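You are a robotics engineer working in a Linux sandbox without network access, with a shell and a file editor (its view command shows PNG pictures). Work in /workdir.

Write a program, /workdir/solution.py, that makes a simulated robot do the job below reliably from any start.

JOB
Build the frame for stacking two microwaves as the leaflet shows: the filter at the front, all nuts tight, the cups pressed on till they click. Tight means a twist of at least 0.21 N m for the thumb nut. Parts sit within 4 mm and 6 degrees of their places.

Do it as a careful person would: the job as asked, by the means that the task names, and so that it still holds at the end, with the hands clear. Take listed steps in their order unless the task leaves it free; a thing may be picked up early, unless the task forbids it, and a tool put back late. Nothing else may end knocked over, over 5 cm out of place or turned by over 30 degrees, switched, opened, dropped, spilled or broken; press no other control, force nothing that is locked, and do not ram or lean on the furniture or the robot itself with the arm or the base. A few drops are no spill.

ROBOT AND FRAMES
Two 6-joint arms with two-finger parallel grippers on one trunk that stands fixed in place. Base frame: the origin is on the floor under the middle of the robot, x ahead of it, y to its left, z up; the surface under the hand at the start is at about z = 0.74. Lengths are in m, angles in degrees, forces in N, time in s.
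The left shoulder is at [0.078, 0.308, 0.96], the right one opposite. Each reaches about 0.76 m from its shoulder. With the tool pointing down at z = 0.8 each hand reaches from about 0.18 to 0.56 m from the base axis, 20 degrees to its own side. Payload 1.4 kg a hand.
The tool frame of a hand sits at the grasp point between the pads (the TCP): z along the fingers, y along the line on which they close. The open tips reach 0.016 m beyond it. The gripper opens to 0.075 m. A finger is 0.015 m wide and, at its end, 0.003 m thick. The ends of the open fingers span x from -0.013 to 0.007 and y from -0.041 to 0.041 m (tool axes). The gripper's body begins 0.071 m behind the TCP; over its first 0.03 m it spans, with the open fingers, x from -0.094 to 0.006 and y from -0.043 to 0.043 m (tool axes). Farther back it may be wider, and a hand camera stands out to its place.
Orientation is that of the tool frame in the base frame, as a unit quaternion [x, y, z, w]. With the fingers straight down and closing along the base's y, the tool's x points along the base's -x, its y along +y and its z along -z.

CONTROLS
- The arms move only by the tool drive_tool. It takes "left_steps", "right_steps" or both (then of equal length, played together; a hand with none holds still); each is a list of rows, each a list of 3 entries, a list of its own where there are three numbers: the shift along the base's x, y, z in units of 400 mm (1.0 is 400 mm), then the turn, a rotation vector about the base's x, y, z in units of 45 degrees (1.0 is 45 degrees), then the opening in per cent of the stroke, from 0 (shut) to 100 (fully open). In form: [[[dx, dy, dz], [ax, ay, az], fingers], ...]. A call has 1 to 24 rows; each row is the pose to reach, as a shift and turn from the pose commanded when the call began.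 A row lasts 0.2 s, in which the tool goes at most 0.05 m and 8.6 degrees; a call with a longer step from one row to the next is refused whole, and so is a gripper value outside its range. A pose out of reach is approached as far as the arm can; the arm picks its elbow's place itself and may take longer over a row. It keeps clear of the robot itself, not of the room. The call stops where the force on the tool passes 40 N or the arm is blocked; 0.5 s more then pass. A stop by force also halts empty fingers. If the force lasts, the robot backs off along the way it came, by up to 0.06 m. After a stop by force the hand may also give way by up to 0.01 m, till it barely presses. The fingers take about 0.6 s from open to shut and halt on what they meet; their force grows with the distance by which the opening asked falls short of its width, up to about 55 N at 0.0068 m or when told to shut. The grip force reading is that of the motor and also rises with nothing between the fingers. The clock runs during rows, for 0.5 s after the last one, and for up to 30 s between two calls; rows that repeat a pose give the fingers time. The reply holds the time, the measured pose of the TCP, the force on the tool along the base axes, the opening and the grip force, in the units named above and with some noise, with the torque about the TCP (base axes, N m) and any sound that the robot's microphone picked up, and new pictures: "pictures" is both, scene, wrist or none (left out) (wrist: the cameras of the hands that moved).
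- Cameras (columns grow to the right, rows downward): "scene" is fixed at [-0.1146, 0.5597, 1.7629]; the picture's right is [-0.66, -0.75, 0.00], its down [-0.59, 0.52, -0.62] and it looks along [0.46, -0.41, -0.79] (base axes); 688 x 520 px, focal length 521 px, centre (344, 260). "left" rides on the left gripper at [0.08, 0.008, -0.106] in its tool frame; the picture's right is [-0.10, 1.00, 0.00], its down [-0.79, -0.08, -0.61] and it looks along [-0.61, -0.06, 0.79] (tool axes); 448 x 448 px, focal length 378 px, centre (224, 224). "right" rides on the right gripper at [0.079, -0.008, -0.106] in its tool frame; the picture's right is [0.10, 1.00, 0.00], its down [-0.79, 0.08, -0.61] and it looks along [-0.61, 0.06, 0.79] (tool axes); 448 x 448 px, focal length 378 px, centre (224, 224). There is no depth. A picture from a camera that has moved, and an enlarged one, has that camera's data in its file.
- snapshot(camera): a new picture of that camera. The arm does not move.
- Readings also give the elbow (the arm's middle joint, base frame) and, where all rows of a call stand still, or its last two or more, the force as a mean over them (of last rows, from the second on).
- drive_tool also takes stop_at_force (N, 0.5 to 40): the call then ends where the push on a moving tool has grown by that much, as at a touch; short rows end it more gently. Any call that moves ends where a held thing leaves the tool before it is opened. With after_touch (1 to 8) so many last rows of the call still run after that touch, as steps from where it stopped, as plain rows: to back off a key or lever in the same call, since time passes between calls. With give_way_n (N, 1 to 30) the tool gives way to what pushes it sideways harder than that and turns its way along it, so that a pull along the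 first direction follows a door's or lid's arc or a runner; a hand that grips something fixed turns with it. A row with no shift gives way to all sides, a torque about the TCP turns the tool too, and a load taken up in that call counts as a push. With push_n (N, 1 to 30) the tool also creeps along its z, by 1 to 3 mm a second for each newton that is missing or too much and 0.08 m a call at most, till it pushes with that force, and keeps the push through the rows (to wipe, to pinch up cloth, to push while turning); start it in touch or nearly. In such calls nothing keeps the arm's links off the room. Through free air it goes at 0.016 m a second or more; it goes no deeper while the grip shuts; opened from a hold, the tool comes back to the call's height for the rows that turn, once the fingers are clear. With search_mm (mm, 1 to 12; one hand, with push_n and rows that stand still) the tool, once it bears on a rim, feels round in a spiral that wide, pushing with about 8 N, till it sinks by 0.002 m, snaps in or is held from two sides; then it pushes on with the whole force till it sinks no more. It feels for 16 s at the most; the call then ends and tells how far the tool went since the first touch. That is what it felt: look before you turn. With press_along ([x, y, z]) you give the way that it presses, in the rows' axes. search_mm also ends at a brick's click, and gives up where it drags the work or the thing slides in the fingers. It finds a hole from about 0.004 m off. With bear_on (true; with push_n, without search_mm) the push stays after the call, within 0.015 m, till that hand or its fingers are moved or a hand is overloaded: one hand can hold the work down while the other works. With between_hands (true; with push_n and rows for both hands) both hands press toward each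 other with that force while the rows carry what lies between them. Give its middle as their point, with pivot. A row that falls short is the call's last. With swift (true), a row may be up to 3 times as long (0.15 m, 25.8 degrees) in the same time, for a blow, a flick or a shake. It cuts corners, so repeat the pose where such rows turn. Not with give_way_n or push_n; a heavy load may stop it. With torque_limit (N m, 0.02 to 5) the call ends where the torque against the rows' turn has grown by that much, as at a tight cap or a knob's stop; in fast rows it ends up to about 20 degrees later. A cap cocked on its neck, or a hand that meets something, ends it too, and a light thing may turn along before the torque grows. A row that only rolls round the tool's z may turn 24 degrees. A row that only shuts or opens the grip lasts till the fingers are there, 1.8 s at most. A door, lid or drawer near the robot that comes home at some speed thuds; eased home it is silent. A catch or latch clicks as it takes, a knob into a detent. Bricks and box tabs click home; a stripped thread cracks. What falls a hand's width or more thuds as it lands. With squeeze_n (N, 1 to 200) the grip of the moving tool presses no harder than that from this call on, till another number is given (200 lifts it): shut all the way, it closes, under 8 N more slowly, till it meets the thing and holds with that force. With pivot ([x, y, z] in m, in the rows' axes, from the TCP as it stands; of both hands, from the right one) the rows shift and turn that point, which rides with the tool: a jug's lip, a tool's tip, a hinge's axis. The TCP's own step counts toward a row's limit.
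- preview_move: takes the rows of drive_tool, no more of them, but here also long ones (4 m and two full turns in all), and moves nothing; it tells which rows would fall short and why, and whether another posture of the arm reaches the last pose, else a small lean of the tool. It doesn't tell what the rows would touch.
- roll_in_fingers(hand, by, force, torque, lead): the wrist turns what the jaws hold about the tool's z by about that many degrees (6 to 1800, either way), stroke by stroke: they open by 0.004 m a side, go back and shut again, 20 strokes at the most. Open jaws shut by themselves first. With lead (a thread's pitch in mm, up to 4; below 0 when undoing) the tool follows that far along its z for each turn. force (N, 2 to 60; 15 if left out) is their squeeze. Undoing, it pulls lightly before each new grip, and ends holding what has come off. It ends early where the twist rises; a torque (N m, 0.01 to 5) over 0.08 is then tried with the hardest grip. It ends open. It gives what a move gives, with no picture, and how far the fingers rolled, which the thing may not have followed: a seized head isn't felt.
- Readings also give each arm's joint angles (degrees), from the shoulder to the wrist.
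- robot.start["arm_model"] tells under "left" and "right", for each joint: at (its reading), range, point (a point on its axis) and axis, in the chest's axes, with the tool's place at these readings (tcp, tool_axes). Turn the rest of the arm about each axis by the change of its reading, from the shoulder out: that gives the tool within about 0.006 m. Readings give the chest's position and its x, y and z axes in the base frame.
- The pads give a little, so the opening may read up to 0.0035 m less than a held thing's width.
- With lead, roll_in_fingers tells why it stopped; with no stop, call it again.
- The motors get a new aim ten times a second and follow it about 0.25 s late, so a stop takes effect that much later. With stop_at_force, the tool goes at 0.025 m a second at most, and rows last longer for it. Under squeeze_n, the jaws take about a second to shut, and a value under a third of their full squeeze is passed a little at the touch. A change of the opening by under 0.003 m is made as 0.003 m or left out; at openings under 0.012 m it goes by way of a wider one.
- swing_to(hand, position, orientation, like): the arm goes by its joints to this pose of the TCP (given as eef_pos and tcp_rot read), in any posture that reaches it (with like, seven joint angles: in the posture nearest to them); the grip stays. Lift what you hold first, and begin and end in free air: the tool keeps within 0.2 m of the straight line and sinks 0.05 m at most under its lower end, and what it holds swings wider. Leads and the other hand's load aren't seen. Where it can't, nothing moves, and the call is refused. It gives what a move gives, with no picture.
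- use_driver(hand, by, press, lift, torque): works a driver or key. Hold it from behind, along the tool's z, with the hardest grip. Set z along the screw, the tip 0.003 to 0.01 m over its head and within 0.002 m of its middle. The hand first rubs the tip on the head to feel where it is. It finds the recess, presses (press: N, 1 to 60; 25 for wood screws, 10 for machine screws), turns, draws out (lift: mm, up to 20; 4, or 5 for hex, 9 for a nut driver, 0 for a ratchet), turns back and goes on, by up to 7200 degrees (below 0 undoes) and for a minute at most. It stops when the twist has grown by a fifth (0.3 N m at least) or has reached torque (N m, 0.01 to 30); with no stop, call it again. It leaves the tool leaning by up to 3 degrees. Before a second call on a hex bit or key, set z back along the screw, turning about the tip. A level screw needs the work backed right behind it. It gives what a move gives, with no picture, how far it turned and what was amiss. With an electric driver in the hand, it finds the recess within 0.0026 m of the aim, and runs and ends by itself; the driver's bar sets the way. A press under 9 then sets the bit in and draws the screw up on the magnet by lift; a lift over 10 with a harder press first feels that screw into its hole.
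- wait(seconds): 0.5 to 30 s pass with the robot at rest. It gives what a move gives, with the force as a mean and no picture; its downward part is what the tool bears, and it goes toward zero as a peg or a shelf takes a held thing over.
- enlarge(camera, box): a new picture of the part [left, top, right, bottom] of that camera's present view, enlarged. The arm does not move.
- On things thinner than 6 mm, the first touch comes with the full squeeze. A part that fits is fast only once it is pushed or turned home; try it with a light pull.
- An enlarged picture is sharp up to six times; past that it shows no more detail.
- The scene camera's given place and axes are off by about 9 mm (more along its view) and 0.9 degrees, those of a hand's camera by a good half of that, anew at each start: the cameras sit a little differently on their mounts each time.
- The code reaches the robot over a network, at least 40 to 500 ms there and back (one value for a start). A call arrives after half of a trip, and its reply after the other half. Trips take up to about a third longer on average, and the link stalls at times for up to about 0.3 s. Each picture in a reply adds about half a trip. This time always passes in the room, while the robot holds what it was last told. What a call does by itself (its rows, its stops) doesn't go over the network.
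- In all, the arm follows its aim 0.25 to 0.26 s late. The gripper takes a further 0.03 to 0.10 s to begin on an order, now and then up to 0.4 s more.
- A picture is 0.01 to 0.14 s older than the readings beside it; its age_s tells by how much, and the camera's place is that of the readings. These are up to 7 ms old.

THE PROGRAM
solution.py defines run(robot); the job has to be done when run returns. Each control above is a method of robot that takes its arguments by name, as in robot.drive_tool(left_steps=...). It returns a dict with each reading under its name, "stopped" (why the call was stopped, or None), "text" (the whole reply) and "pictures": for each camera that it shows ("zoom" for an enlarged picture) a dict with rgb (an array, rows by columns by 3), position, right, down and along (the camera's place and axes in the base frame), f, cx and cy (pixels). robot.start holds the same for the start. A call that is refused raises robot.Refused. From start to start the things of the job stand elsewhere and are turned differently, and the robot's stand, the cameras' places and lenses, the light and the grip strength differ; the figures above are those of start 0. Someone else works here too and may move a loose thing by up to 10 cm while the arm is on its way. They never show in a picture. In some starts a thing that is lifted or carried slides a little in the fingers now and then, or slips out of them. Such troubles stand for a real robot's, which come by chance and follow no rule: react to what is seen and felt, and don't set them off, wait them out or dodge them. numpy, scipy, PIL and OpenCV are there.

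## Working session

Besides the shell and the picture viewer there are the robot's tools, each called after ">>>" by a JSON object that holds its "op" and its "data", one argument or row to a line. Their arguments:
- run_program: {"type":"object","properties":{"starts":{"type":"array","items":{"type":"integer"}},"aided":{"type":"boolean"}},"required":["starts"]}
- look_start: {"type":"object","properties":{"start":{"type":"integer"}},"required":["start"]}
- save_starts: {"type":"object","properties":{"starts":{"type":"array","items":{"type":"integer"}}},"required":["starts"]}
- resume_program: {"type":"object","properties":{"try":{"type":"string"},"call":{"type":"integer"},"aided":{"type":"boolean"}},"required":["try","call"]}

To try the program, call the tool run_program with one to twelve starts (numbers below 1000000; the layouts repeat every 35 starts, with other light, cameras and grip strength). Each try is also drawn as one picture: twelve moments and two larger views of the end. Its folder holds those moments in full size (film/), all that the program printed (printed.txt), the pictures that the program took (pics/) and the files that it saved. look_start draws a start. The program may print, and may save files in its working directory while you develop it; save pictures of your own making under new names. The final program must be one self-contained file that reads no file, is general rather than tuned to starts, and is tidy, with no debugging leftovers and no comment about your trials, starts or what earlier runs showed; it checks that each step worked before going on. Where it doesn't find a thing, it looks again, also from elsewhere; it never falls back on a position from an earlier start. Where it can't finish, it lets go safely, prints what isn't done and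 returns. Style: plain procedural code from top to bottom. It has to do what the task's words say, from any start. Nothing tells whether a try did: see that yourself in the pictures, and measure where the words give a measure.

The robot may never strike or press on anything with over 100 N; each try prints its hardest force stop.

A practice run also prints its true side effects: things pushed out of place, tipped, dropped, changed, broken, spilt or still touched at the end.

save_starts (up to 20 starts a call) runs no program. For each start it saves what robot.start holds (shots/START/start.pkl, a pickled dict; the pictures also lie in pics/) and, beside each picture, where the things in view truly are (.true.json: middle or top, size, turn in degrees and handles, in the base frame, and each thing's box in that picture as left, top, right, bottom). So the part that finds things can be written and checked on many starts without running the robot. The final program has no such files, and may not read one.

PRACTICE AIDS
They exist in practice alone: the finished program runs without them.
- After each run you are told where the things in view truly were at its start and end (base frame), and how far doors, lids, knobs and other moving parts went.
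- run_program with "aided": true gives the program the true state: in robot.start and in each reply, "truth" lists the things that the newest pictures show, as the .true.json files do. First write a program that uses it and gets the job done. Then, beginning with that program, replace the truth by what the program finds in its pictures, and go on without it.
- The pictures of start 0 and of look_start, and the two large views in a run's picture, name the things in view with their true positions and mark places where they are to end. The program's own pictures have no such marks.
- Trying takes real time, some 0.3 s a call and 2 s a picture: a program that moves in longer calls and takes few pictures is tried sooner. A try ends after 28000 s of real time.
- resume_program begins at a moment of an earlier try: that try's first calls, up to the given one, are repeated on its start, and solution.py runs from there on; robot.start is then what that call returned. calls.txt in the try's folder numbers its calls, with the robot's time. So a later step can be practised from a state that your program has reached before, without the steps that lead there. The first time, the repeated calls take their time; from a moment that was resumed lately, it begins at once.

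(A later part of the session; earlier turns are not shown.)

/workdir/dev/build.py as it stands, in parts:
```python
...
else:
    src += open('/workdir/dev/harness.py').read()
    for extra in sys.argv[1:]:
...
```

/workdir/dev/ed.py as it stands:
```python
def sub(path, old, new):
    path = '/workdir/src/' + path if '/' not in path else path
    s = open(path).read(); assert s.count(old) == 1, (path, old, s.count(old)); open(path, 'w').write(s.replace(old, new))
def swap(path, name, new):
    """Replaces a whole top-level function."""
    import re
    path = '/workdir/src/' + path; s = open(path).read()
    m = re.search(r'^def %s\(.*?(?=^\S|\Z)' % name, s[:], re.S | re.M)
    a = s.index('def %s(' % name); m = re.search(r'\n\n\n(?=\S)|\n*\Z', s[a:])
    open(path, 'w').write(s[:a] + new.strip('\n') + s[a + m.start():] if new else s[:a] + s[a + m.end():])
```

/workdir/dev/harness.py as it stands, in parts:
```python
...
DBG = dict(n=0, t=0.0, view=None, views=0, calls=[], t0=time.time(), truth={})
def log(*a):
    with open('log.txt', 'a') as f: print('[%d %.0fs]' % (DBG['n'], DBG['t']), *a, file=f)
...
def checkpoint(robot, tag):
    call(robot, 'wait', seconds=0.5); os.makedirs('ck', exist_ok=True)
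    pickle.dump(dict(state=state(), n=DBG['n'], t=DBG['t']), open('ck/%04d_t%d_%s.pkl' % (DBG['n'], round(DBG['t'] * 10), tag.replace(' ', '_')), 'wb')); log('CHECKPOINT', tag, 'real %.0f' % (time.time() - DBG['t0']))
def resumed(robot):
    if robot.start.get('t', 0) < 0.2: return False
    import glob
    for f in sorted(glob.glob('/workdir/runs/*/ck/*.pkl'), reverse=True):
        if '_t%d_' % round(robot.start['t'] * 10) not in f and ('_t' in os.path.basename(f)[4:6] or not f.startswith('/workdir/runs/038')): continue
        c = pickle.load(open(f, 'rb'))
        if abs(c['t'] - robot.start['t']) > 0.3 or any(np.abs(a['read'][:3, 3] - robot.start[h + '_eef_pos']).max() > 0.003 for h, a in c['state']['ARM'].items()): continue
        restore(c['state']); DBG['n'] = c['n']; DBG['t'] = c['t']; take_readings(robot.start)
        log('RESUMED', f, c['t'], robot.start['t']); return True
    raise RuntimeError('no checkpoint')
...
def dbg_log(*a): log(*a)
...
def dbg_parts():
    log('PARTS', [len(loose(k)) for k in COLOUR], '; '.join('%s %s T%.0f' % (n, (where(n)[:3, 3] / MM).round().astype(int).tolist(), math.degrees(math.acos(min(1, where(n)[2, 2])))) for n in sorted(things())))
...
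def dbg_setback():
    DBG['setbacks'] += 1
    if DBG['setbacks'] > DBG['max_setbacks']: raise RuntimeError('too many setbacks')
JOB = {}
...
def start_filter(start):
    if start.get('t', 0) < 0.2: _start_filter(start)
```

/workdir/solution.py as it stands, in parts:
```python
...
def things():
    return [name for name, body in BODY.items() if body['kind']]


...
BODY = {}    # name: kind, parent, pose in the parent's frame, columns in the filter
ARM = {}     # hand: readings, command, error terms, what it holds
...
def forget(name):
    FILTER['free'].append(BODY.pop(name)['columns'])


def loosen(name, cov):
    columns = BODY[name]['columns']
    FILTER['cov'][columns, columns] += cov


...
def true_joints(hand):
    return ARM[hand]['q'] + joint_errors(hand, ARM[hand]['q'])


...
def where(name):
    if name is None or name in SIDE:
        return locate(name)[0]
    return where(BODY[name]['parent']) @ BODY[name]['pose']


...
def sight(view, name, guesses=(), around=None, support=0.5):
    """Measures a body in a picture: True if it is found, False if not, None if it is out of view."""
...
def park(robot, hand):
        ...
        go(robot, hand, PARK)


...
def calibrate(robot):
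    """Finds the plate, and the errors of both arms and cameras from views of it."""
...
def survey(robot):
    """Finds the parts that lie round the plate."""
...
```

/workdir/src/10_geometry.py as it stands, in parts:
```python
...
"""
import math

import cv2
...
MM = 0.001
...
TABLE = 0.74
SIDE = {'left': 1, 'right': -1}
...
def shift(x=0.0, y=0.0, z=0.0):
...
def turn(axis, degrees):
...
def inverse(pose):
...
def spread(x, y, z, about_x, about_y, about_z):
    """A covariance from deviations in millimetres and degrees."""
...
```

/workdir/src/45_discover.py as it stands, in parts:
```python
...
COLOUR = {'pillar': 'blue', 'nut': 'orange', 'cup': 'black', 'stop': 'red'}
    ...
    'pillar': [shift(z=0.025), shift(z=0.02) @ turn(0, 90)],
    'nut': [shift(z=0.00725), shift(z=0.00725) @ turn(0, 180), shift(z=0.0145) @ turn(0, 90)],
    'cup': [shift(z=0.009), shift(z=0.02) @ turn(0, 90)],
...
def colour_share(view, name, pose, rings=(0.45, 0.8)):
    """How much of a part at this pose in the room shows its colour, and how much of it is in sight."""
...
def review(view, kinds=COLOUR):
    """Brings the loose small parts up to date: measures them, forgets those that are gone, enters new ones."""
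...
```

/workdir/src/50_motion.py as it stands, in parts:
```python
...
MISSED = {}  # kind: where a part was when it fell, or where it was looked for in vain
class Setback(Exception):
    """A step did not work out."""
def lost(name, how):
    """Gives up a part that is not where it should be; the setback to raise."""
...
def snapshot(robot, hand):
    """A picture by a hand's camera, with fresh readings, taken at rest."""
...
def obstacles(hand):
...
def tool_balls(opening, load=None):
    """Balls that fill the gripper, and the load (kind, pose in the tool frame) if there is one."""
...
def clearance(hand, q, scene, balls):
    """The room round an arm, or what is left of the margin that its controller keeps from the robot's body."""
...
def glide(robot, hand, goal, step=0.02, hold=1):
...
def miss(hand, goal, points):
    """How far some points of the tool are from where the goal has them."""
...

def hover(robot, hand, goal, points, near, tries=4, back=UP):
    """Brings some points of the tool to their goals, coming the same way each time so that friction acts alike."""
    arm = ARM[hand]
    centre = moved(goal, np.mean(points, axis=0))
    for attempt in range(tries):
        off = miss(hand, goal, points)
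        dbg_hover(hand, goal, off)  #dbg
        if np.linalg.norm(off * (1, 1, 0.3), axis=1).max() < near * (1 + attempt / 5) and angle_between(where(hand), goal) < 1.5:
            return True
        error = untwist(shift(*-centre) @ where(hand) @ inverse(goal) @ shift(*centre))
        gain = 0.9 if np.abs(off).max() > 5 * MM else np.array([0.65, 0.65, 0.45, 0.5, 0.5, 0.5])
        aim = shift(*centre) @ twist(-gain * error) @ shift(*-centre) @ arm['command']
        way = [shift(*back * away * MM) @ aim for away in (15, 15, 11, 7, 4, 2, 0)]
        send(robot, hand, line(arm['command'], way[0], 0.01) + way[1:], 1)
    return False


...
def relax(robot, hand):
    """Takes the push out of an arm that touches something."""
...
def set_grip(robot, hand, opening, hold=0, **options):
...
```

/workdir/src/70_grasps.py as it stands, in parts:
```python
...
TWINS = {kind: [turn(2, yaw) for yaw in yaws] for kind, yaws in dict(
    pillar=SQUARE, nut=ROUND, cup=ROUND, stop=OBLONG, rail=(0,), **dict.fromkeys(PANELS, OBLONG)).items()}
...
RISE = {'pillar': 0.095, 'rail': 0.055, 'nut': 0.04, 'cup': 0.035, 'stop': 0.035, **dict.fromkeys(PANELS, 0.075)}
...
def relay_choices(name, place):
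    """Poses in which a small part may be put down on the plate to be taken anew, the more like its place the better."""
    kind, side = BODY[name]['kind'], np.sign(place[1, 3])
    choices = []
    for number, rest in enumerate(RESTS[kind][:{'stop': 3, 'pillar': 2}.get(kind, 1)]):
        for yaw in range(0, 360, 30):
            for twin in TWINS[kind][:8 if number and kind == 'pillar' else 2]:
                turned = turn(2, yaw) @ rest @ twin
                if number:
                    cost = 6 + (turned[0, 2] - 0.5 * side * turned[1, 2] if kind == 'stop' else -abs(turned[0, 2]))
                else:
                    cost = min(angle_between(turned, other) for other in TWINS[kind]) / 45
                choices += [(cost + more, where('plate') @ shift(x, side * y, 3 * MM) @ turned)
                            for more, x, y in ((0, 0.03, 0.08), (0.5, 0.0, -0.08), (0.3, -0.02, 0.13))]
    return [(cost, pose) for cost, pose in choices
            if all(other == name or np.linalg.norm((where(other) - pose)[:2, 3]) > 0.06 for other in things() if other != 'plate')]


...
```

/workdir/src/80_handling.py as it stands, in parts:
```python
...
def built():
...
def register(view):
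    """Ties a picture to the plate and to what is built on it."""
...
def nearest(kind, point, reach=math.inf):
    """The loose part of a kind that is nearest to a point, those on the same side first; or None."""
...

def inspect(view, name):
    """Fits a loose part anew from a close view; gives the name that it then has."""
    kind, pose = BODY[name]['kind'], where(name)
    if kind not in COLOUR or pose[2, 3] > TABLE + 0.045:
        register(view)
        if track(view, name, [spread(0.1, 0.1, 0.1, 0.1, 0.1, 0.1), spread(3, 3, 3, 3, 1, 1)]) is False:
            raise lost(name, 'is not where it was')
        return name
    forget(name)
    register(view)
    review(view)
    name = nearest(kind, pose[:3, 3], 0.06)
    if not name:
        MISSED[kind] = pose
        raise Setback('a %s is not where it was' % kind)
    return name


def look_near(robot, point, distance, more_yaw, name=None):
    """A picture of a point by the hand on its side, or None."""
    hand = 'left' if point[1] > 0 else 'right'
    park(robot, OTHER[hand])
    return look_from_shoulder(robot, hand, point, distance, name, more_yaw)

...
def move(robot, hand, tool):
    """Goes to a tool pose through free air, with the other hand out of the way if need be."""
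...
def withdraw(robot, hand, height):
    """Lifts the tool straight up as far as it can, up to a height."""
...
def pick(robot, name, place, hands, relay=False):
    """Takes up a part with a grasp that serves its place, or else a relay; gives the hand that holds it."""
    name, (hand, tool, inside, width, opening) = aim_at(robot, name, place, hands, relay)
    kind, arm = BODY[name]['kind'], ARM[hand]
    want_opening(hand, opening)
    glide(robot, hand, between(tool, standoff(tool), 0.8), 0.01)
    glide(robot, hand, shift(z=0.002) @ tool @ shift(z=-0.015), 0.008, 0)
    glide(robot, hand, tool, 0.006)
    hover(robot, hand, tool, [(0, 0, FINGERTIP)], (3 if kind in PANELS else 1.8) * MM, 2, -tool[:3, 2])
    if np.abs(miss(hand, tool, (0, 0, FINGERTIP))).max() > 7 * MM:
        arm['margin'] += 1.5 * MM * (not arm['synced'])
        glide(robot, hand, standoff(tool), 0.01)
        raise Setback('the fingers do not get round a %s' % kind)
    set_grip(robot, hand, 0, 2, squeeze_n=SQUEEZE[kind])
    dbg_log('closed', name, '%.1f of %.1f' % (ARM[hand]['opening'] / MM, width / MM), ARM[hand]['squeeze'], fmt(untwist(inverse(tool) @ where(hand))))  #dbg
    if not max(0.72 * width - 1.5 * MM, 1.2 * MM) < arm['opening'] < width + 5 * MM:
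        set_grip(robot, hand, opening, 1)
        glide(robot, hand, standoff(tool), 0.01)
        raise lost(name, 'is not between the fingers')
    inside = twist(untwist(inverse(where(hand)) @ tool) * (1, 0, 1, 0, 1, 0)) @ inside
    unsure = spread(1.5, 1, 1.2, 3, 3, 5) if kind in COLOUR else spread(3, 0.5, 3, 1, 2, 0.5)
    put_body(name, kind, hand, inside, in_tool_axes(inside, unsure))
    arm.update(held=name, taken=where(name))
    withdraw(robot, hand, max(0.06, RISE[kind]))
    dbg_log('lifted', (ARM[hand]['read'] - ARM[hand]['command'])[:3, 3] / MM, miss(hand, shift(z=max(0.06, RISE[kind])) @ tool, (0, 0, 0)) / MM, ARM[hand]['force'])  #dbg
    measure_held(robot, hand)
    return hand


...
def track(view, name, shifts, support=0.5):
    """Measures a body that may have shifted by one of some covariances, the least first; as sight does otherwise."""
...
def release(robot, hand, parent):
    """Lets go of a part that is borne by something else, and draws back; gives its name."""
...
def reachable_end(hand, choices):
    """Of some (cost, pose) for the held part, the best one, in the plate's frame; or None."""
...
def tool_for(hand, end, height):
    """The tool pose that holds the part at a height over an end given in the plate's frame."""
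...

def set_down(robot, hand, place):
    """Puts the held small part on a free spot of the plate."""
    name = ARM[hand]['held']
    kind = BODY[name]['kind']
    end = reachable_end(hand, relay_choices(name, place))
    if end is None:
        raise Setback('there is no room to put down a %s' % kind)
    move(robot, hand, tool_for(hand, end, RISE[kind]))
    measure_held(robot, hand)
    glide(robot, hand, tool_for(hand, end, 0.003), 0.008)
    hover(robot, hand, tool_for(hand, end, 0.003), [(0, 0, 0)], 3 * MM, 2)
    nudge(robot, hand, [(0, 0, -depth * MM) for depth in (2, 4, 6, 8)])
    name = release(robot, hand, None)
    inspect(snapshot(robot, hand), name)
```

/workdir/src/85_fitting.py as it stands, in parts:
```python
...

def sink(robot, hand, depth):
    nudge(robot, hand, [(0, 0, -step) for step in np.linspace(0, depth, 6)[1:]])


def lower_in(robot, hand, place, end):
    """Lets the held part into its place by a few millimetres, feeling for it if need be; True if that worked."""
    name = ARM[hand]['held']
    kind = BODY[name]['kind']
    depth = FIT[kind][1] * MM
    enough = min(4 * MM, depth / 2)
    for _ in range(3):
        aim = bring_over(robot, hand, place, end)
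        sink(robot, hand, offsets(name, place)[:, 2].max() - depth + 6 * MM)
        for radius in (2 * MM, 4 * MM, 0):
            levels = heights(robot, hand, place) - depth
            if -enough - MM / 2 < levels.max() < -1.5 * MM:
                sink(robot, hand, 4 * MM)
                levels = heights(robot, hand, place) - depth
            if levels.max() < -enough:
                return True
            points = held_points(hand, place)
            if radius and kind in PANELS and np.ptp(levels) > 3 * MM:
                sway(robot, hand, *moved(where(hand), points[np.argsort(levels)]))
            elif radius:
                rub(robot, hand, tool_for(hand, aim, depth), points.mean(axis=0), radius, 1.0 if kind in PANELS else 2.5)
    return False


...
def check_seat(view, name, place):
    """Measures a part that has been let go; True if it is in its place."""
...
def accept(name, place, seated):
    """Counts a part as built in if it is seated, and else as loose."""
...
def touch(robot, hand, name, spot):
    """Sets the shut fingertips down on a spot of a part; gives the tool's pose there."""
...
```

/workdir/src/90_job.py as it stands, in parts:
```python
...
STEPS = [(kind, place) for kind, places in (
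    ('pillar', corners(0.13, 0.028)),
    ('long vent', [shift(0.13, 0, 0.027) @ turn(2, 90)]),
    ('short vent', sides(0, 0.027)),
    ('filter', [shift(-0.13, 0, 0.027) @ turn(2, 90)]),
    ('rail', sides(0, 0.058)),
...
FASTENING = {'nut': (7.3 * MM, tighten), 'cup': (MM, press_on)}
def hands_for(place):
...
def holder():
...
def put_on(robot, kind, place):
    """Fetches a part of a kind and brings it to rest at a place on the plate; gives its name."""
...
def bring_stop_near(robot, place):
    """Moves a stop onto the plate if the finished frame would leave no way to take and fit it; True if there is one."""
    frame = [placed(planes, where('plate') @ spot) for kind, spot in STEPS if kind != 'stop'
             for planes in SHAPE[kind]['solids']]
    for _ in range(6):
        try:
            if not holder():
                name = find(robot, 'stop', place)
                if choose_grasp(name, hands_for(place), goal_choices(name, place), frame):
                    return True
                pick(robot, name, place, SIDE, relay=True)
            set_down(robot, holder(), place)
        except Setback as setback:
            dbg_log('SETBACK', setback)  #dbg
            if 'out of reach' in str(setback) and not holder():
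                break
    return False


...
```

```bash
cd /workdir && cat > /tmp/e.py <<'EOF'
exec(open('/workdir/dev/ed.py').read())
swap('80_handling.py', 'inspect', '''
def inspect(view, name):
    """Fits a loose part anew from a close view; gives the name that it then has."""
    kind, pose = BODY[name]['kind'], where(name)
    if kind not in COLOUR or pose[2, 3] > TABLE + 0.045:
        register(view)
        if track(view, name, [spread(0.1, 0.1, 0.1, 0.1, 0.1, 0.1), spread(3, 3, 3, 3, 1, 1)]) is False:
            raise lost(name, 'is not where it was')
        return name
    share, seen = colour_share(view, name, pose)
    if seen < 0.75 and (share > 0.6 or seen < 0.1):
        register(view)
        sight(view, name)
        return name
    forget(name)
    register(view)
    review(view)
    name = nearest(kind, pose[:3, 3], 0.06)
    if not name:
        MISSED[kind] = pose
        raise Setback('a %s is not where it was' % kind)
    return name
''')
sub('45_discover.py', "'nut': [shift(z=0.00725), shift(z=0.00725) @ turn(0, 180), shift(z=0.0145) @ turn(0, 90)],",
    "'nut': [shift(z=0.00725), shift(z=0.0145) @ turn(0, 90), shift(z=0.00725) @ turn(0, 180)],")
sub('70_grasps.py', "RESTS[kind][:{'stop': 3, 'pillar': 2}.get(kind, 1)]", "RESTS[kind][:{'stop': 3, 'cup': 1}.get(kind, 2)]")
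sub('70_grasps.py', "for twin in TWINS[kind][:8 if number and kind == 'pillar' else 2]:", "for twin in TWINS[kind][:2] if not number or kind == 'stop' else TWINS[kind][::1 + (kind == 'nut')]:")
sub('70_grasps.py', "cost = 6 + (turned[0, 2] - 0.5 * side * turned[1, 2] if kind == 'stop' else -abs(turned[0, 2]))",
    "cost = 6 + (-abs(turned[0, 2]) if kind == 'pillar' else turned[0, 2] - 0.5 * side * turned[1, 2])")
sub('80_handling.py', "arm.update(held=name, taken=where(name))", "arm.update(held=name, taken=where(hand))")
swap('80_handling.py', 'set_down', '''
def set_down(robot, hand, place):
    """Puts the held part on a free spot of the plate if it is small and there is one, else back where it was taken."""
    name = ARM[hand]['held']
    kind = BODY[name]['kind']
    end = reachable_end(hand, relay_choices(name, place)) if kind in COLOUR else None
    if end is None:
        end = inverse(where('plate')) @ ARM[hand]['taken'] @ BODY[name]['pose']
    move(robot, hand, tool_for(hand, end, RISE[kind]))
    register(snapshot(robot, hand))
    glide(robot, hand, tool_for(hand, end, 0.015), 0.008)
    hover(robot, hand, tool_for(hand, end, 0.012), [(0, 0, 0)], (3 if kind in COLOUR else 1) * MM, 3)
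    sink(robot, hand, 0.013 + miss(hand, tool_for(hand, end, 0.008), (0, 0, 0))[2])
    name = release(robot, hand, None)
    inspect(snapshot(robot, hand), name)
''')
s = open('/workdir/src/85_fitting.py').read()
sink = s[s.index('def sink('):s.index('def lower_in(')]
sub('85_fitting.py', sink, '')
sub('50_motion.py', 'def hover(', sink.replace("depth):\n", "depth):\n    \"\"\"Lowers the command slowly.\"\"\"\n") + 'def hover(')
swap('90_job.py', 'install', '''
def back_off(robot):
    """Frees the empty hands from whatever they may touch."""
    for hand, arm in ARM.items():
        if not arm['held'] and clearance(hand, true_joints(hand), obstacles(hand), tool_balls(arm['opening'])) < 0:
            with contextlib.suppress(Setback):
                relax(robot, hand)
                if arm['grip'] == 0 and arm['opening'] > 2 * MM:
                    set_grip(robot, hand, arm['opening'] + 0.012, 1)
                withdraw(robot, hand, 0.05)


def install(robot, kind, place):
    """Does one step of the leaflet, beginning anew after a setback, and with a new grasp after three with the same."""
    proud, fasten = FASTENING.get(kind, (0.0, None))
    name, in_hand = None, 0
    for tries_left in range(11, -1, -1):
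        try:
            if in_hand == 3:
                set_down(robot, holder(), place)
            name = name or put_on(robot, kind, place @ shift(z=proud))
            if fasten:
                hand = hands_for(place)[0]
                fasten(robot, hand, name, place)
                loosen(name, spread(0.3, 0.3, 1, 1, 1, 0))
                accept(name, place, check_seat(snapshot(robot, hand), name, place))
            return
        except Setback as setback:
            dbg_log('SETBACK', setback)  #dbg
            dbg_setback()  #dbg
            back_off(robot)
            name = name if name in built() else None
            in_hand = in_hand % 3 + 1 if holder() else 0
            if not tries_left:
                raise setback
''')
sub('10_geometry.py', 'import math\n', 'import contextlib\nimport math\n')
sub('90_job.py', "            if 'out of reach' in str(setback)", "            back_off(robot)\n            if 'out of reach' in str(setback)")
swap('90_job.py', 'run', '''
def get_bearings(robot):
    """Calibrates on the plate and finds the parts, beginning anew after a setback."""
    for tries_left in range(2, -1, -1):
        try:
            calibrate(robot)
            return survey(robot)
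        except Setback as setback:
            dbg_log('SETBACK', setback)  #dbg
            for name in things():
                forget(name)
            if not tries_left:
                raise setback


def run(robot):
    start_filter(robot.start)
    left, awkward = list(STEPS), [place for kind, place in STEPS if kind == 'stop']
    JOB.update(left=left, awkward=awkward); was = resumed(robot); left, awkward = JOB.setdefault('left', STEPS[len(JOB.get('parts', ())):]), JOB['awkward']  #dbg
    try:
        get_bearings(robot)
        while left:
            kind, place = left[0]
            checkpoint(robot, '%d %s' % (len(STEPS) - len(left) + 1, kind))  #dbg
            if len(STEPS) - len(left) in (0, 5, 7, 8, 9):
                awkward[:] = [spot for spot in awkward if not bring_stop_near(robot, spot)]
            install(robot, kind, place)
            left.pop(0)
        print('The frame is built.')
        log('ALL DONE')  #dbg
    except Setback as setback:
        print('Stopped because %s. Not fitted: %s.' % (setback, ', '.join(kind for kind, _ in left)))
        log('FAILED', setback)  #dbg
        with contextlib.suppress(Setback):
            if holder():
                set_down(robot, holder(), left[0][1])
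    except Exception:  #dbg
        log('FAILED', traceback.format_exc())  #dbg
    for hand in SIDE:
        with contextlib.suppress(Setback):
            park(robot, hand)
''')
s = open('/workdir/dev/harness.py').read()
s = s.replace("def resumed(robot):\n    if robot.start.get('t', 0) < 0.2: return False", "def resumed(robot):\n    if robot.start.get('t', 0) < 0.2: return False\n    DBG['resumed'] = True")
s += '''_get_bearings = get_bearings
def get_bearings(robot):
    if not DBG.get('resumed'): _get_bearings(robot); dbg_parts()
'''
open('/workdir/dev/harness.py', 'w').write(s)
EOF
python3 /tmp/e.py; sed -n '/^def obstacles/,/^def tool_balls/p' src/50_motion.py; python3 dev/build.py dev; python3 -m pyflakes solution.py 2>&1 | head
```

```text
def obstacles(hand):
    return bundle(fixtures(hand) + arm_solids(OTHER[hand]))


def tool_balls(opening, load=None):
2415 lines
python3.13: No module named pyflakes
```

>>> {"op": "run_program", "data": {
  "starts": [35,36,37,39,41,44],
  "aided": true
}}

```text
start 35: the program ran to its end; ended at 1219 s after 501 calls; force stops 2, the hardest at 40 N; side effects: none; picture: runs/041_start35/film.png
truly, at the start (base frame, m): stacking plate middle [0.495, 0.011, 0.781], turned -89.0 degrees; air filter middle [0.263, 0.022, 0.772], turned -94.0 degrees; short vent panel middle [0.488, 0.4, 0.772], turned 0.0 degrees; top rail middle [0.496, 0.325, 0.768], turned -90.0 degrees; rear stop middle [0.444, 0.513, 0.772], turned -13.0 degrees; corner pillar middle [0.484, 0.642, 0.765], turned 26.0 degrees; corner pillar middle [0.642, 0.498, 0.765], turned -77.0 degrees; long vent panel middle [0.706, -0.014, 0.772], turned -93.0 degrees; short vent panel middle [0.506, -0.382, 0.772], turned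 -2.0 degrees; top rail middle [0.518, -0.307, 0.768], turned -92.0 degrees; rear stop middle [0.259, -0.616, 0.764], turned -58.0 degrees; corner pillar middle [0.284, -0.382, 0.765], turned 95.0 degrees; corner pillar middle [0.461, -0.655, 0.765], turned 165.0 degrees; thumb nut middle [0.318, 0.565, 0.755], turned -48.0 degrees; foot cup middle [0.502, 0.556, 0.757], turned -90.0 degrees; thumb nut middle [0.394, 0.55, 0.755], turned 10.0 degrees
truly, at the end (base frame, m): stacking plate middle [0.495, 0.011, 0.781], turned -89.0 degrees; air filter middle [0.263, 0.022, 0.772], turned -94.0 degrees; short vent panel middle [0.488, 0.4, 0.772], turned 0.0 degrees; top rail middle [0.496, 0.325, 0.768], turned -90.0 degrees; rear stop middle [0.444, 0.513, 0.772], turned -13.0 degrees; corner pillar middle [0.484, 0.642, 0.765], turned 26.0 degrees; corner pillar middle [0.522, 0.088, 0.769], turned -89.0 degrees; long vent panel middle [0.706, -0.014, 0.772], turned -93.0 degrees; short vent panel middle [0.506, -0.382, 0.772], turned -2.0 degrees; top rail middle [0.518, -0.307, 0.768], turned -92.0 degrees; rear stop middle [0.259, -0.616, 0.764], turned -58.0 degrees; corner pillar middle [0.284, -0.382, 0.765], turned 95.0 degrees; corner pillar middle [0.461, -0.655, 0.765], turned 165.0 degrees; thumb nut middle [0.318, 0.565, 0.755], turned -48.0 degrees; foot cup middle [0.502, 0.556, 0.757], turned -90.0 degrees; thumb nut middle [0.394, 0.55, 0.755], turned 10.0 degrees
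Stopped because a pillar does not go in. Not fitted: pillar, pillar, pillar, pillar, long vent, short vent, short vent, filter, rail, rail, nut, nut, nut, nut, cup, cup, cup, cup, stop, stop.

start 36: the program ran to its end; ended at 2206 s after 893 calls; force stops 0; side effects: none; picture: runs/041_start36/film.png
truly, at the start (base frame, m): stacking plate middle [0.438, 0.003, 0.781], turned -86.0 degrees; air filter middle [0.215, 0.063, 0.772], turned -95.0 degrees; short vent panel middle [0.492, 0.398, 0.772], turned -2.0 degrees; top rail middle [0.497, 0.322, 0.768], turned -92.0 degrees; rear stop middle [0.77, 0.434, 0.764], turned 3.0 degrees; corner pillar middle [0.219, 0.579, 0.765], turned -117.0 degrees; corner pillar middle [0.315, 0.467, 0.773], turned 24.0 degrees; long vent panel middle [0.662, -0.039, 0.772], turned -92.0 degrees; short vent panel middle [0.466, -0.396, 0.772], turned -2.0 degrees; top rail middle [0.478, -0.321, 0.768], turned -92.0 degrees; rear stop middle [0.222, -0.556, 0.764], turned -29.0 degrees; corner pillar middle [0.489, -0.636, 0.765], turned -14.0 degrees; corner pillar middle [0.311, -0.641, 0.765], turned -34.0 degrees; thumb nut middle [0.298, 0.537, 0.755], turned -90.0 degrees; foot cup middle [0.442, 0.543, 0.757], turned 24.0 degrees; thumb nut middle [0.369, 0.555, 0.755], turned 13.0 degrees
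truly, at the end (base frame, m): stacking plate middle [0.438, 0.003, 0.781], turned -86.0 degrees; air filter middle [0.215, 0.063, 0.772], turned -95.0 degrees; short vent panel middle [0.492, 0.398, 0.772], turned -2.0 degrees; top rail middle [0.497, 0.322, 0.768], turned -92.0 degrees; rear stop middle [0.461, 0.081, 0.768], turned -86.0 degrees; corner pillar middle [0.293, 0.223, 0.769], turned -86.0 degrees; corner pillar middle [0.553, 0.24, 0.769], turned 94.0 degrees; long vent panel middle [0.657, -0.034, 0.756], turned -91.0 degrees; short vent panel middle [0.466, -0.396, 0.772], turned -2.0 degrees; top rail middle [0.478, -0.321, 0.768], turned -92.0 degrees; rear stop middle [0.222, -0.556, 0.764], turned -29.0 degrees; corner pillar middle [0.582, -0.218, 0.769], turned 4.0 degrees; corner pillar middle [0.323, -0.236, 0.769], turned 3.0 degrees; thumb nut middle [0.298, 0.537, 0.755], turned -90.0 degrees; foot cup middle [0.442, 0.543, 0.757], turned 24.0 degrees; thumb nut middle [0.369, 0.555, 0.755], turned 13.0 degrees
Stopped because no long vent is to be found. Not fitted: long vent, short vent, short vent, filter, rail, rail, nut, nut, nut, nut, cup, cup, cup, cup, stop, stop.

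start 37: the program ran to its end; ended at 1187 s after 629 calls; force stops 0; side effects: none; picture: runs/041_start37/film.png
truly, at the start (base frame, m): stacking plate middle [0.449, -0.008, 0.781], turned -90.0 degrees; air filter middle [0.212, -0.106, 0.772], turned -91.0 degrees; short vent panel middle [0.395, 0.383, 0.772], turned 3.0 degrees; top rail middle [0.408, 0.308, 0.768], turned -87.0 degrees; rear stop middle [0.695, 0.276, 0.764], turned -124.0 degrees; corner pillar middle [0.24, 0.462, 0.765], turned -68.0 degrees; corner pillar middle [0.35, 0.683, 0.765], turned -157.0 degrees; long vent panel middle [0.666, 0.004, 0.772], turned -80.0 degrees; short vent panel middle [0.487, -0.41, 0.772], turned -2.0 degrees; top rail middle [0.498, -0.335, 0.768], turned -92.0 degrees; rear stop middle [0.597, -0.553, 0.764], turned -91.0 degrees; corner pillar middle [0.275, -0.642, 0.765], turned -1.0 degrees; corner pillar middle [0.686, -0.455, 0.765], turned 177.0 degrees; thumb nut middle [0.362, 0.559, 0.755], turned -99.0 degrees; foot cup middle [0.501, 0.544, 0.757], turned -92.0 degrees; thumb nut middle [0.411, 0.545, 0.755], turned -92.0 degrees
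truly, at the end (base frame, m): stacking plate middle [0.449, -0.008, 0.781], turned -90.0 degrees; air filter middle [0.212, -0.106, 0.772], turned -91.0 degrees; short vent panel middle [0.395, 0.383, 0.772], turned 3.0 degrees; top rail middle [0.408, 0.308, 0.768], turned -87.0 degrees; rear stop middle [0.695, 0.276, 0.764], turned -124.0 degrees; corner pillar middle [0.578, 0.224, 0.77], turned -180.0 degrees; long vent panel middle [0.579, -0.004, 0.783], turned -90.0 degrees; short vent panel middle [0.487, -0.41, 0.772], turned -2.0 degrees; top rail middle [0.498, -0.335, 0.768], turned -92.0 degrees; rear stop middle [0.597, -0.553, 0.764], turned -91.0 degrees; corner pillar middle [0.58, -0.237, 0.769], turned 179.0 degrees; thumb nut middle [0.362, 0.559, 0.755], turned -99.0 degrees; foot cup middle [0.501, 0.544, 0.757], turned -92.0 degrees; thumb nut middle [0.411, 0.545, 0.755], turned -92.0 degrees; foot cup middle [0.498, 0.474, 0.757], turned -92.0 degrees; thumb nut middle [0.298, -0.537, 0.755], turned -90.0 degrees
Stopped because the fingers do not get round a long vent. Not fitted: long vent, short vent, short vent, filter, rail, rail, nut, nut, nut, nut, cup, cup, cup, cup, stop, stop.

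start 39: the program ran to its end; ended at 1601 s after 781 calls; force stops 0; side effects: none; picture: runs/041_start39/film.png
truly, at the start (base frame, m): stacking plate middle [0.425, -0.01, 0.781], turned -89.0 degrees; air filter middle [0.223, -0.045, 0.772], turned -92.0 degrees; short vent panel middle [0.442, 0.386, 0.772], turned -2.0 degrees; top rail middle [0.448, 0.31, 0.768], turned -92.0 degrees; rear stop middle [0.585, 0.562, 0.764], turned 7.0 degrees; corner pillar middle [0.612, 0.463, 0.765], turned 73.0 degrees; corner pillar middle [0.354, 0.623, 0.765], turned -34.0 degrees; long vent panel middle [0.67, -0.067, 0.772], turned -85.0 degrees; short vent panel middle [0.33, -0.41, 0.772], turned -2.0 degrees; top rail middle [0.341, -0.336, 0.768], turned -92.0 degrees; rear stop middle [0.626, -0.424, 0.764], turned 81.0 degrees; corner pillar middle [0.652, -0.507, 0.765], turned 153.0 degrees; corner pillar middle [0.625, -0.607, 0.765], turned 95.0 degrees; thumb nut middle [0.238, 0.51, 0.747], turned 91.0 degrees; foot cup middle [0.453, 0.54, 0.757], turned -90.0 degrees; thumb nut middle [0.349, 0.544, 0.756], turned -26.0 degrees
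truly, at the end (base frame, m): stacking plate middle [0.425, -0.01, 0.781], turned -89.0 degrees; air filter middle [0.223, -0.045, 0.772], turned -92.0 degrees; short vent panel middle [0.442, 0.386, 0.772], turned -2.0 degrees; top rail middle [0.448, 0.31, 0.768], turned -92.0 degrees; rear stop middle [0.585, 0.562, 0.764], turned 7.0 degrees; corner pillar middle [0.551, 0.227, 0.772], turned 91.0 degrees; long vent panel middle [0.562, -0.003, 0.79], turned -87.0 degrees; short vent panel middle [0.33, -0.41, 0.772], turned -2.0 degrees; top rail middle [0.341, -0.336, 0.768], turned -92.0 degrees; rear stop middle [0.626, -0.424, 0.764], turned 81.0 degrees; corner pillar middle [0.56, -0.238, 0.77], turned -179.0 degrees; corner pillar middle [0.3, -0.243, 0.769], turned -179.0 degrees; thumb nut middle [0.238, 0.51, 0.747], turned 91.0 degrees; foot cup middle [0.453, 0.54, 0.757], turned -90.0 degrees; thumb nut middle [0.349, 0.544, 0.756], turned -26.0 degrees; foot cup middle [0.453, 0.47, 0.757], turned -90.0 degrees
Stopped because no long vent is to be found. Not fitted: long vent, short vent, short vent, filter, rail, rail, nut, nut, nut, nut, cup, cup, cup, cup, stop, stop.

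start 41: the program ran to its end; ended at 986 s after 465 calls; force stops 0; side effects: none; picture: runs/041_start41/film.png
truly, at the start (base frame, m): stacking plate middle [0.412, 0.018, 0.781], turned -90.0 degrees; air filter middle [0.182, 0.015, 0.772], turned -88.0 degrees; short vent panel middle [0.309, 0.407, 0.772], turned 0.0 degrees; top rail middle [0.318, 0.332, 0.768], turned -90.0 degrees; rear stop middle [0.558, 0.532, 0.764], turned -140.0 degrees; corner pillar middle [0.443, 0.623, 0.765], turned 86.0 degrees; corner pillar middle [0.254, 0.466, 0.773], turned 6.0 degrees; long vent panel middle [0.625, 0.003, 0.772], turned -92.0 degrees; short vent panel middle [0.456, -0.383, 0.772], turned 7.0 degrees; top rail middle [0.455, -0.308, 0.768], turned -83.0 degrees; rear stop middle [0.412, -0.644, 0.764], turned 49.0 degrees; corner pillar middle [0.183, -0.346, 0.765], turned -152.0 degrees; corner pillar middle [0.578, -0.454, 0.765], turned -104.0 degrees; foot cup middle [0.403, 0.54, 0.757], turned -90.0 degrees; thumb nut middle [0.313, 0.537, 0.755], turned -90.0 degrees; foot cup middle [0.403, 0.47, 0.757], turned -90.0 degrees
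truly, at the end (base frame, m): stacking plate middle [0.412, 0.018, 0.781], turned -90.0 degrees; air filter middle [0.282, 0.019, 0.768], turned -90.0 degrees; short vent panel middle [0.414, 0.247, 0.768], turned 0.0 degrees; top rail middle [0.318, 0.332, 0.768], turned -91.0 degrees; rear stop middle [0.558, 0.532, 0.764], turned -140.0 degrees; corner pillar middle [0.282, 0.248, 0.769], turned 0.0 degrees; corner pillar middle [0.543, 0.247, 0.769], turned 0.0 degrees; long vent panel middle [0.543, 0.018, 0.768], turned -90.0 degrees; short vent panel middle [0.411, -0.212, 0.768], turned 0.0 degrees; top rail middle [0.455, -0.306, 0.768], turned -84.0 degrees; rear stop middle [0.412, -0.644, 0.764], turned 49.0 degrees; corner pillar middle [0.282, -0.212, 0.769], turned 89.0 degrees; foot cup middle [0.403, 0.54, 0.757], turned -90.0 degrees; thumb nut middle [0.313, 0.537, 0.755], turned -90.0 degrees; foot cup middle [0.403, 0.47, 0.757], turned -90.0 degrees; thumb nut middle [0.231, -0.53, 0.755], turned 56.0 degrees
Stopped because the left hand finds no way. Not fitted: rail, rail, nut, nut, nut, nut, cup, cup, cup, cup, stop, stop.

start 44: the program ran to its end; ended at 1837 s after 787 calls; force stops 0; side effects: none; picture: runs/041_start44/film.png
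truly, at the start (base frame, m): stacking plate middle [0.45, 0.002, 0.781], turned -93.0 degrees; air filter middle [0.228, -0.063, 0.772], turned -82.0 degrees; short vent panel middle [0.448, 0.393, 0.772], turned 0.0 degrees; top rail middle [0.456, 0.318, 0.768], turned -90.0 degrees; rear stop middle [0.457, 0.606, 0.764], turned 74.0 degrees; corner pillar middle [0.23, 0.399, 0.765], turned 134.0 degrees; corner pillar middle [0.267, 0.47, 0.765], turned 5.0 degrees; long vent panel middle [0.668, -0.047, 0.772], turned -84.0 degrees; short vent panel middle [0.387, -0.403, 0.772], turned -3.0 degrees; top rail middle [0.399, -0.329, 0.768], turned -93.0 degrees; rear stop middle [0.306, -0.65, 0.764], turned -40.0 degrees; corner pillar middle [0.219, -0.651, 0.765], turned 154.0 degrees; corner pillar middle [0.702, -0.513, 0.765], turned 128.0 degrees; thumb nut middle [0.348, 0.517, 0.755], turned -90.0 degrees; foot cup middle [0.51, 0.512, 0.757], turned -42.0 degrees; thumb nut middle [0.413, 0.517, 0.755], turned -90.0 degrees
truly, at the end (base frame, m): stacking plate middle [0.451, 0.002, 0.781], turned -93.0 degrees; air filter middle [0.228, -0.063, 0.772], turned -82.0 degrees; short vent panel middle [0.448, 0.393, 0.772], turned 0.0 degrees; top rail middle [0.456, 0.318, 0.768], turned -90.0 degrees; rear stop middle [0.457, 0.606, 0.764], turned 74.0 degrees; corner pillar middle [0.591, 0.225, 0.769], turned 177.0 degrees; corner pillar middle [0.332, 0.237, 0.769], turned -3.0 degrees; long vent panel middle [0.66, -0.053, 0.762], turned -79.0 degrees; short vent panel middle [0.387, -0.403, 0.772], turned -3.0 degrees; top rail middle [0.399, -0.329, 0.768], turned -93.0 degrees; rear stop middle [0.306, -0.65, 0.764], turned -40.0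 degrees; corner pillar middle [0.31, -0.221, 0.769], turned 177.0 degrees; corner pillar middle [0.57, -0.234, 0.769], turned 177.0 degrees; thumb nut middle [0.348, 0.517, 0.755], turned -90.0 degrees; foot cup middle [0.51, 0.512, 0.757], turned -42.0 degrees; thumb nut middle [0.413, 0.517, 0.755], turned -90.0 degrees
```

```bash
cd /workdir; for r in 35 36 37 39 41 44; do echo == $r; grep "SETBACK\|FAILED\|CHECKPOINT" runs/041_start$r/log.txt | sed 's/CHECKPOINT //; s/SETBACK /!/; s/ real [0-9]*//' | cut -c1-80 | awk '{printf "%s | ", $0} END {print ""}'; done; grep -v "  see " runs/041_start35/log.txt | sed -n '1,60p' | cut -c1-170
```

```text
== 35
[74 140s] 1 pillar | [113 241s] !a pillar does not go in | [139 312s] !a pillar does not go in | [167 386s] !a pillar does not go in | [213 494s] !a pillar does not go in | [243 574s] !a pillar does not go in | [273 654s] !a pillar does not go in | [320 765s] !a pillar does not go in | [351 847s] !a pillar does not go in | [382 929s] !a pillar does not go in | [430 1040s] !a pillar does not go in | [460 1120s] !a pillar does not go in | [491 1201s] !a pillar does not go in | [491 1201s] FAILED a pillar does not go in | 
== 36
[74 170s] 1 pillar | [122 293s] !a stop is not where it was | [126 308s] !a stop is not where it was | [138 342s] !a stop is not between the fingers | [181 450s] 2 pillar | [203 502s] 3 pillar | [237 603s] !a pillar does not go in | [250 633s] 4 pillar | [272 682s] 5 long vent | [327 824s] !a long vent does not go in | [368 925s] !a long vent does not go in | [408 1024s] !a long vent does not go in | [460 1152s] !no long vent is to be found | [514 1283s] !no long vent is to be found | [568 1413s] !no long vent is to be found | [622 1544s] !no long vent is to be found | [676 1676s] !no long vent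 is to be found | [730 1807s] !no long vent is to be found | [784 1938s] !no long vent is to be found | [838 2070s] !no long vent is to be found | [892 2201s] !no long vent is to be found | [892 2201s] FAILED no long vent is to be found | 
== 37
[74 137s] 1 pillar | [83 158s] !a pillar slipped out of the fingers | [107 202s] 2 pillar | [128 243s] 3 pillar | [152 287s] 4 pillar | [174 331s] 5 long vent | [205 393s] !a pose is out of reach | [259 480s] !a long vent does not sit in its place | [273 509s] !the fingers do not get round a long vent | [357 667s] !a long vent does not sit in its place | [371 697s] !the fingers do not get round a long vent | [385 728s] !the fingers do not get round a long vent | [458 861s] !a long vent does not sit in its place | [526 976s] !a long vent does not sit in its place | [540 1005s] !the fingers do not get round a long vent | [600 1122s] !a long vent does not sit in its place | [614 1152s] !the fingers do not get round a long vent | [628 1183s] !the fingers do not get round a long vent | [628 1183s] FAILED the fingers do not get round a long vent | 
== 39
[74 142s] 1 pillar | [95 181s] 2 pillar | [115 218s] 3 pillar | [137 262s] 4 pillar | [158 300s] 5 long vent | [212 419s] !a long vent does not go in | [282 560s] !a long vent does not sit in its place | [377 753s] !a long vent does not sit in its place | [450 896s] !a long vent does not sit in its place | [524 1042s] !a long vent does not sit in its place | [538 1071s] !the fingers do not get round a long vent | [595 1195s] !a long vent does not go in | [677 1366s] !a long vent does not sit in its place | [692 1402s] !the fingers do not get round a long vent | [706 1434s] !the fingers do not get round a long vent | [738 1502s] !no long vent is to be found | [780 1596s] !no long vent is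 to be found | [780 1596s] FAILED no long vent is to be found | 
== 41
[74 154s] 1 pillar | [96 205s] 2 pillar | [98 210s] !a pillar is not where it was | [125 263s] 3 pillar | [146 305s] 4 pillar | [158 331s] !a pillar slipped out of the fingers | [184 383s] 5 long vent | [242 541s] 6 short vent | [277 617s] 7 short vent | [316 690s] 8 filter | [356 790s] 9 rail | [369 814s] !the left hand finds no way | [369 814s] !the left hand finds no way | [369 814s] !the left hand finds no way | [398 863s] !the left hand finds no way | [398 863s] !the left hand finds no way | [398 863s] !the left hand finds no way | [408 883s] !a rail is not where it was | [426 914s] !the left hand finds no way | [426 914s] !the left hand finds no way | [426 914s] !the left hand finds no way | [435 931s] !a rail is not where it was | [453 962s] !the left hand finds no way | [453 962s] FAILED the left hand finds no way | 
== 44
[74 150s] 1 pillar | [119 248s] 2 pillar | [121 255s] !a pillar is not where it was | [142 295s] 3 pillar | [145 303s] !a pillar is not where it was | [186 410s] !a pillar does not go in | [216 494s] !a pillar does not go in | [246 578s] !a pillar does not go in | [277 639s] 4 pillar | [298 682s] 5 long vent | [355 812s] !a long vent does not go in | [366 834s] !a long vent is not where it was | [408 931s] !no long vent is to be found | [450 1031s] !no long vent is to be found | [492 1131s] !no long vent is to be found | [534 1232s] !no long vent is to be found | [576 1332s] !no long vent is to be found | [618 1433s] !no long vent is to be found | [660 1532s] !no long vent is to be found | [702 1632s] !no long vent is to be found | [744 1732s] !no long vent is to be found | [786 1832s] !no long vent is to be found | [786 1832s] FAILED Traceback (most recent call last): | 
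[73 134s] long rail 0.6909810924530029 [0.4757 0.3278 0.7655]
[73 134s] long short vent 0.3605557346343994 [0.4816 0.4023 0.7728]
[73 134s] long rail 0.7543617248535157 [ 0.4915 -0.3053  0.7661]
[73 134s] long short vent 0.297105987071991 [ 0.495  -0.3799  0.7725]
[73 134s] long long vent 0.3373765152692795 [ 0.6941 -0.0121  0.7726]
[73 134s] long filter 0.4673702980577946 [0.2523 0.0239 0.7726]
[73 134s] PARTS [4, 4, 4, 2] cup 1 [450, -446, 759] T108; cup 2 [455, -552, 758] T1; cup 3 [498, 489, 757] T1; cup 4 [499, 559, 757] T2; filter 1 [252, 24, 773] T0; long 
[74 140s] CHECKPOINT 1 pillar real 120
[74 140s] grasp stop 2 2 3.5 ('left', 'steep 47', 35, 'lean 0', array([ 9.,  0., 15.]), array([-19.,  34., 117.,  -0., 128.,  47.]))
[74 140s] grasp stop 1 2 4.3 ('right', 'steep 45', 35, 'lean 0', array([ 9.,  0., 20.]), array([-45.,  41., 100.,  52., 134., 108.]))
[74 140s] grasp pillar 3 8 2.3 ('left', 'steep 38', 40, 'lean 0', array([ 0.,  0., 18.]), array([-20.,  60.,  67.,  16.,  85.,  -7.]))
[76 147s] grasp pillar 3 8 1.9 ('left', 'steep 38', 40, 'lean 0', array([ 0.,  0., 18.]), array([-20.,  59.,  68.,  15.,  86.,  -6.]))
[79 152s]    hover [[-2.0, -0.4, -0.0]] 0.13
[80 154s]    hover [[0.7, 1.0, 1.1]] 0.32
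[81 156s] closed pillar 3 39.8 of 40.0 27.1 (-2.46 1.60 -0.11 | -0.41 -0.16 -0.16)
[82 159s] lifted [ -4.6841  -4.2202 -17.5207] [-0.7567  0.4984 -3.1936] [-0.9  0.  -2.7]
[85 163s] FOLLOW 0.51 0.92 n 52 (-0.54 2.91 -1.01 | 0.26 -0.01 0.15)
[85 163s] FOLLOW 0.51 0.92 n 53 (-2.55 2.33 -0.76 | 0.20 -0.02 0.52)
[87 167s] FOLLOW 0.62 0.86 n 21 (0.64 1.46 -0.44 | -0.01 0.02 0.03)
[87 167s] FOLLOW 0.62 0.95 n 22 (31.01 9.43 1.53 | -0.01 -0.11 -4.11)
[87 167s] at [[-2.3, -4.1, 19.2]] [0.1 0.3 0.2]
[87 167s]    hover [[-2.2, -4.2, 8.2]] 0.58
[88 170s]    hover [[1.0, -3.4, 5.9]] 0.77
[89 172s]    hover [[0.1, -2.8, 5.1]] 0.53
[90 174s]    hover [[0.0, -1.4, 4.7]] 0.15
[92 179s] at [[2.2, -1.0, 14.4]] [-8.9  1.1 11.8]
[93 184s] at [[1.9, -1.8, 16.4]] [ 0.1 -0.3  4. ]
[94 189s] at [[2.4, -0.9, 16.3]] [ 1.8 -0.8  4.3]
[96 192s] FOLLOW 0.38 0.75 n 24 (0.28 2.29 -0.24 | -0.01 0.01 0.12)
[96 192s] FOLLOW 0.38 0.95 n 20 (11.51 3.86 0.43 | -0.02 -0.01 -1.45)
[96 192s] at [[-1.3, -0.7, 17.1]] [ 0.8 -0.2  1.4]
[96 192s]    hover [[-1.3, -0.7, 6.1]] 1.41
[97 194s]    hover [[-0.7, -0.6, 5.7]] 0.49
[98 196s]    hover [[-0.7, -0.2, 5.3]] 0.29
[99 199s]    hover [[0.3, 0.5, 4.8]] 0.19
[101 203s] at [[2.3, 1.0, 14.2]] [-8.6  0.4 11.7]
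[102 208s] at [[2.5, 0.6, 16.0]] [0.4 0.1 4.4]
[103 214s] at [[3.4, 1.3, 16.0]] [ 2.6 -1.2  3.2]
[105 216s] FOLLOW 0.68 0.96 n 25 (0.98 0.92 0.13 | -0.01 -0.01 -0.04)
[105 216s] FOLLOW 0.68 0.96 n 25 (3.51 1.48 -0.07 | -0.02 0.00 -0.44)
[105 216s] at [[-1.6, 0.2, 16.1]] [ 1.4 -1.1 -0.4]
[105 216s]    hover [[-1.6, 0.2, 5.1]] 1.34
[106 219s]    hover [[-1.4, 1.2, 1.4]] 0.37
[107 221s]    hover [[-1.4, 0.6, 1.6]] 0.44
[108 224s]    hover [[-1.2, 0.8, 0.6]] 0.51
[110 228s] at [[-0.5, 1.2, 6.6]] [-0.3 -0.8  4. ]
[111 233s] at [[-1.6, 2.4, 7.2]] [-0.7 -0.2  2.1]
[112 239s] at [[-1.5, 3.2, 7.2]] [ 1.3 -0.4  1.5]
[113 241s] SETBACK a pillar does not go in
[117 247s] at [[-2.9, -0.1, 17.0]] [-0.5  0.1  0.3]
[117 247s]    hover [[-2.9, -0.1, 6.0]] 0.59
[118 249s]    hover [[0.2, 0.2, 3.9]] 0.56
[119 252s]    hover [[-1.2, 0.6, -1.8]] 0.46
[120 254s]    hover [[-1.1, 0.0, -0.7]] 0.51
[121 256s] at [[-0.3, 0.3, 7.3]] [-4.   0.4  2.8]
[122 261s] at [[-0.8, 1.6, 7.4]] [ 2.2 -0.7  1.7]
[123 266s] at [[-0.7, 2.1, 7.3]] [ 3.1 -0.4  2.5]
[125 269s] at [[-2.5, -0.5, 16.3]] [-1.5  0.5 -0.2]
[125 269s]    hover [[-2.5, -0.5, 5.3]] 0.40
[126 272s]    hover [[0.7, -0.1, 4.8]] 0.32
```

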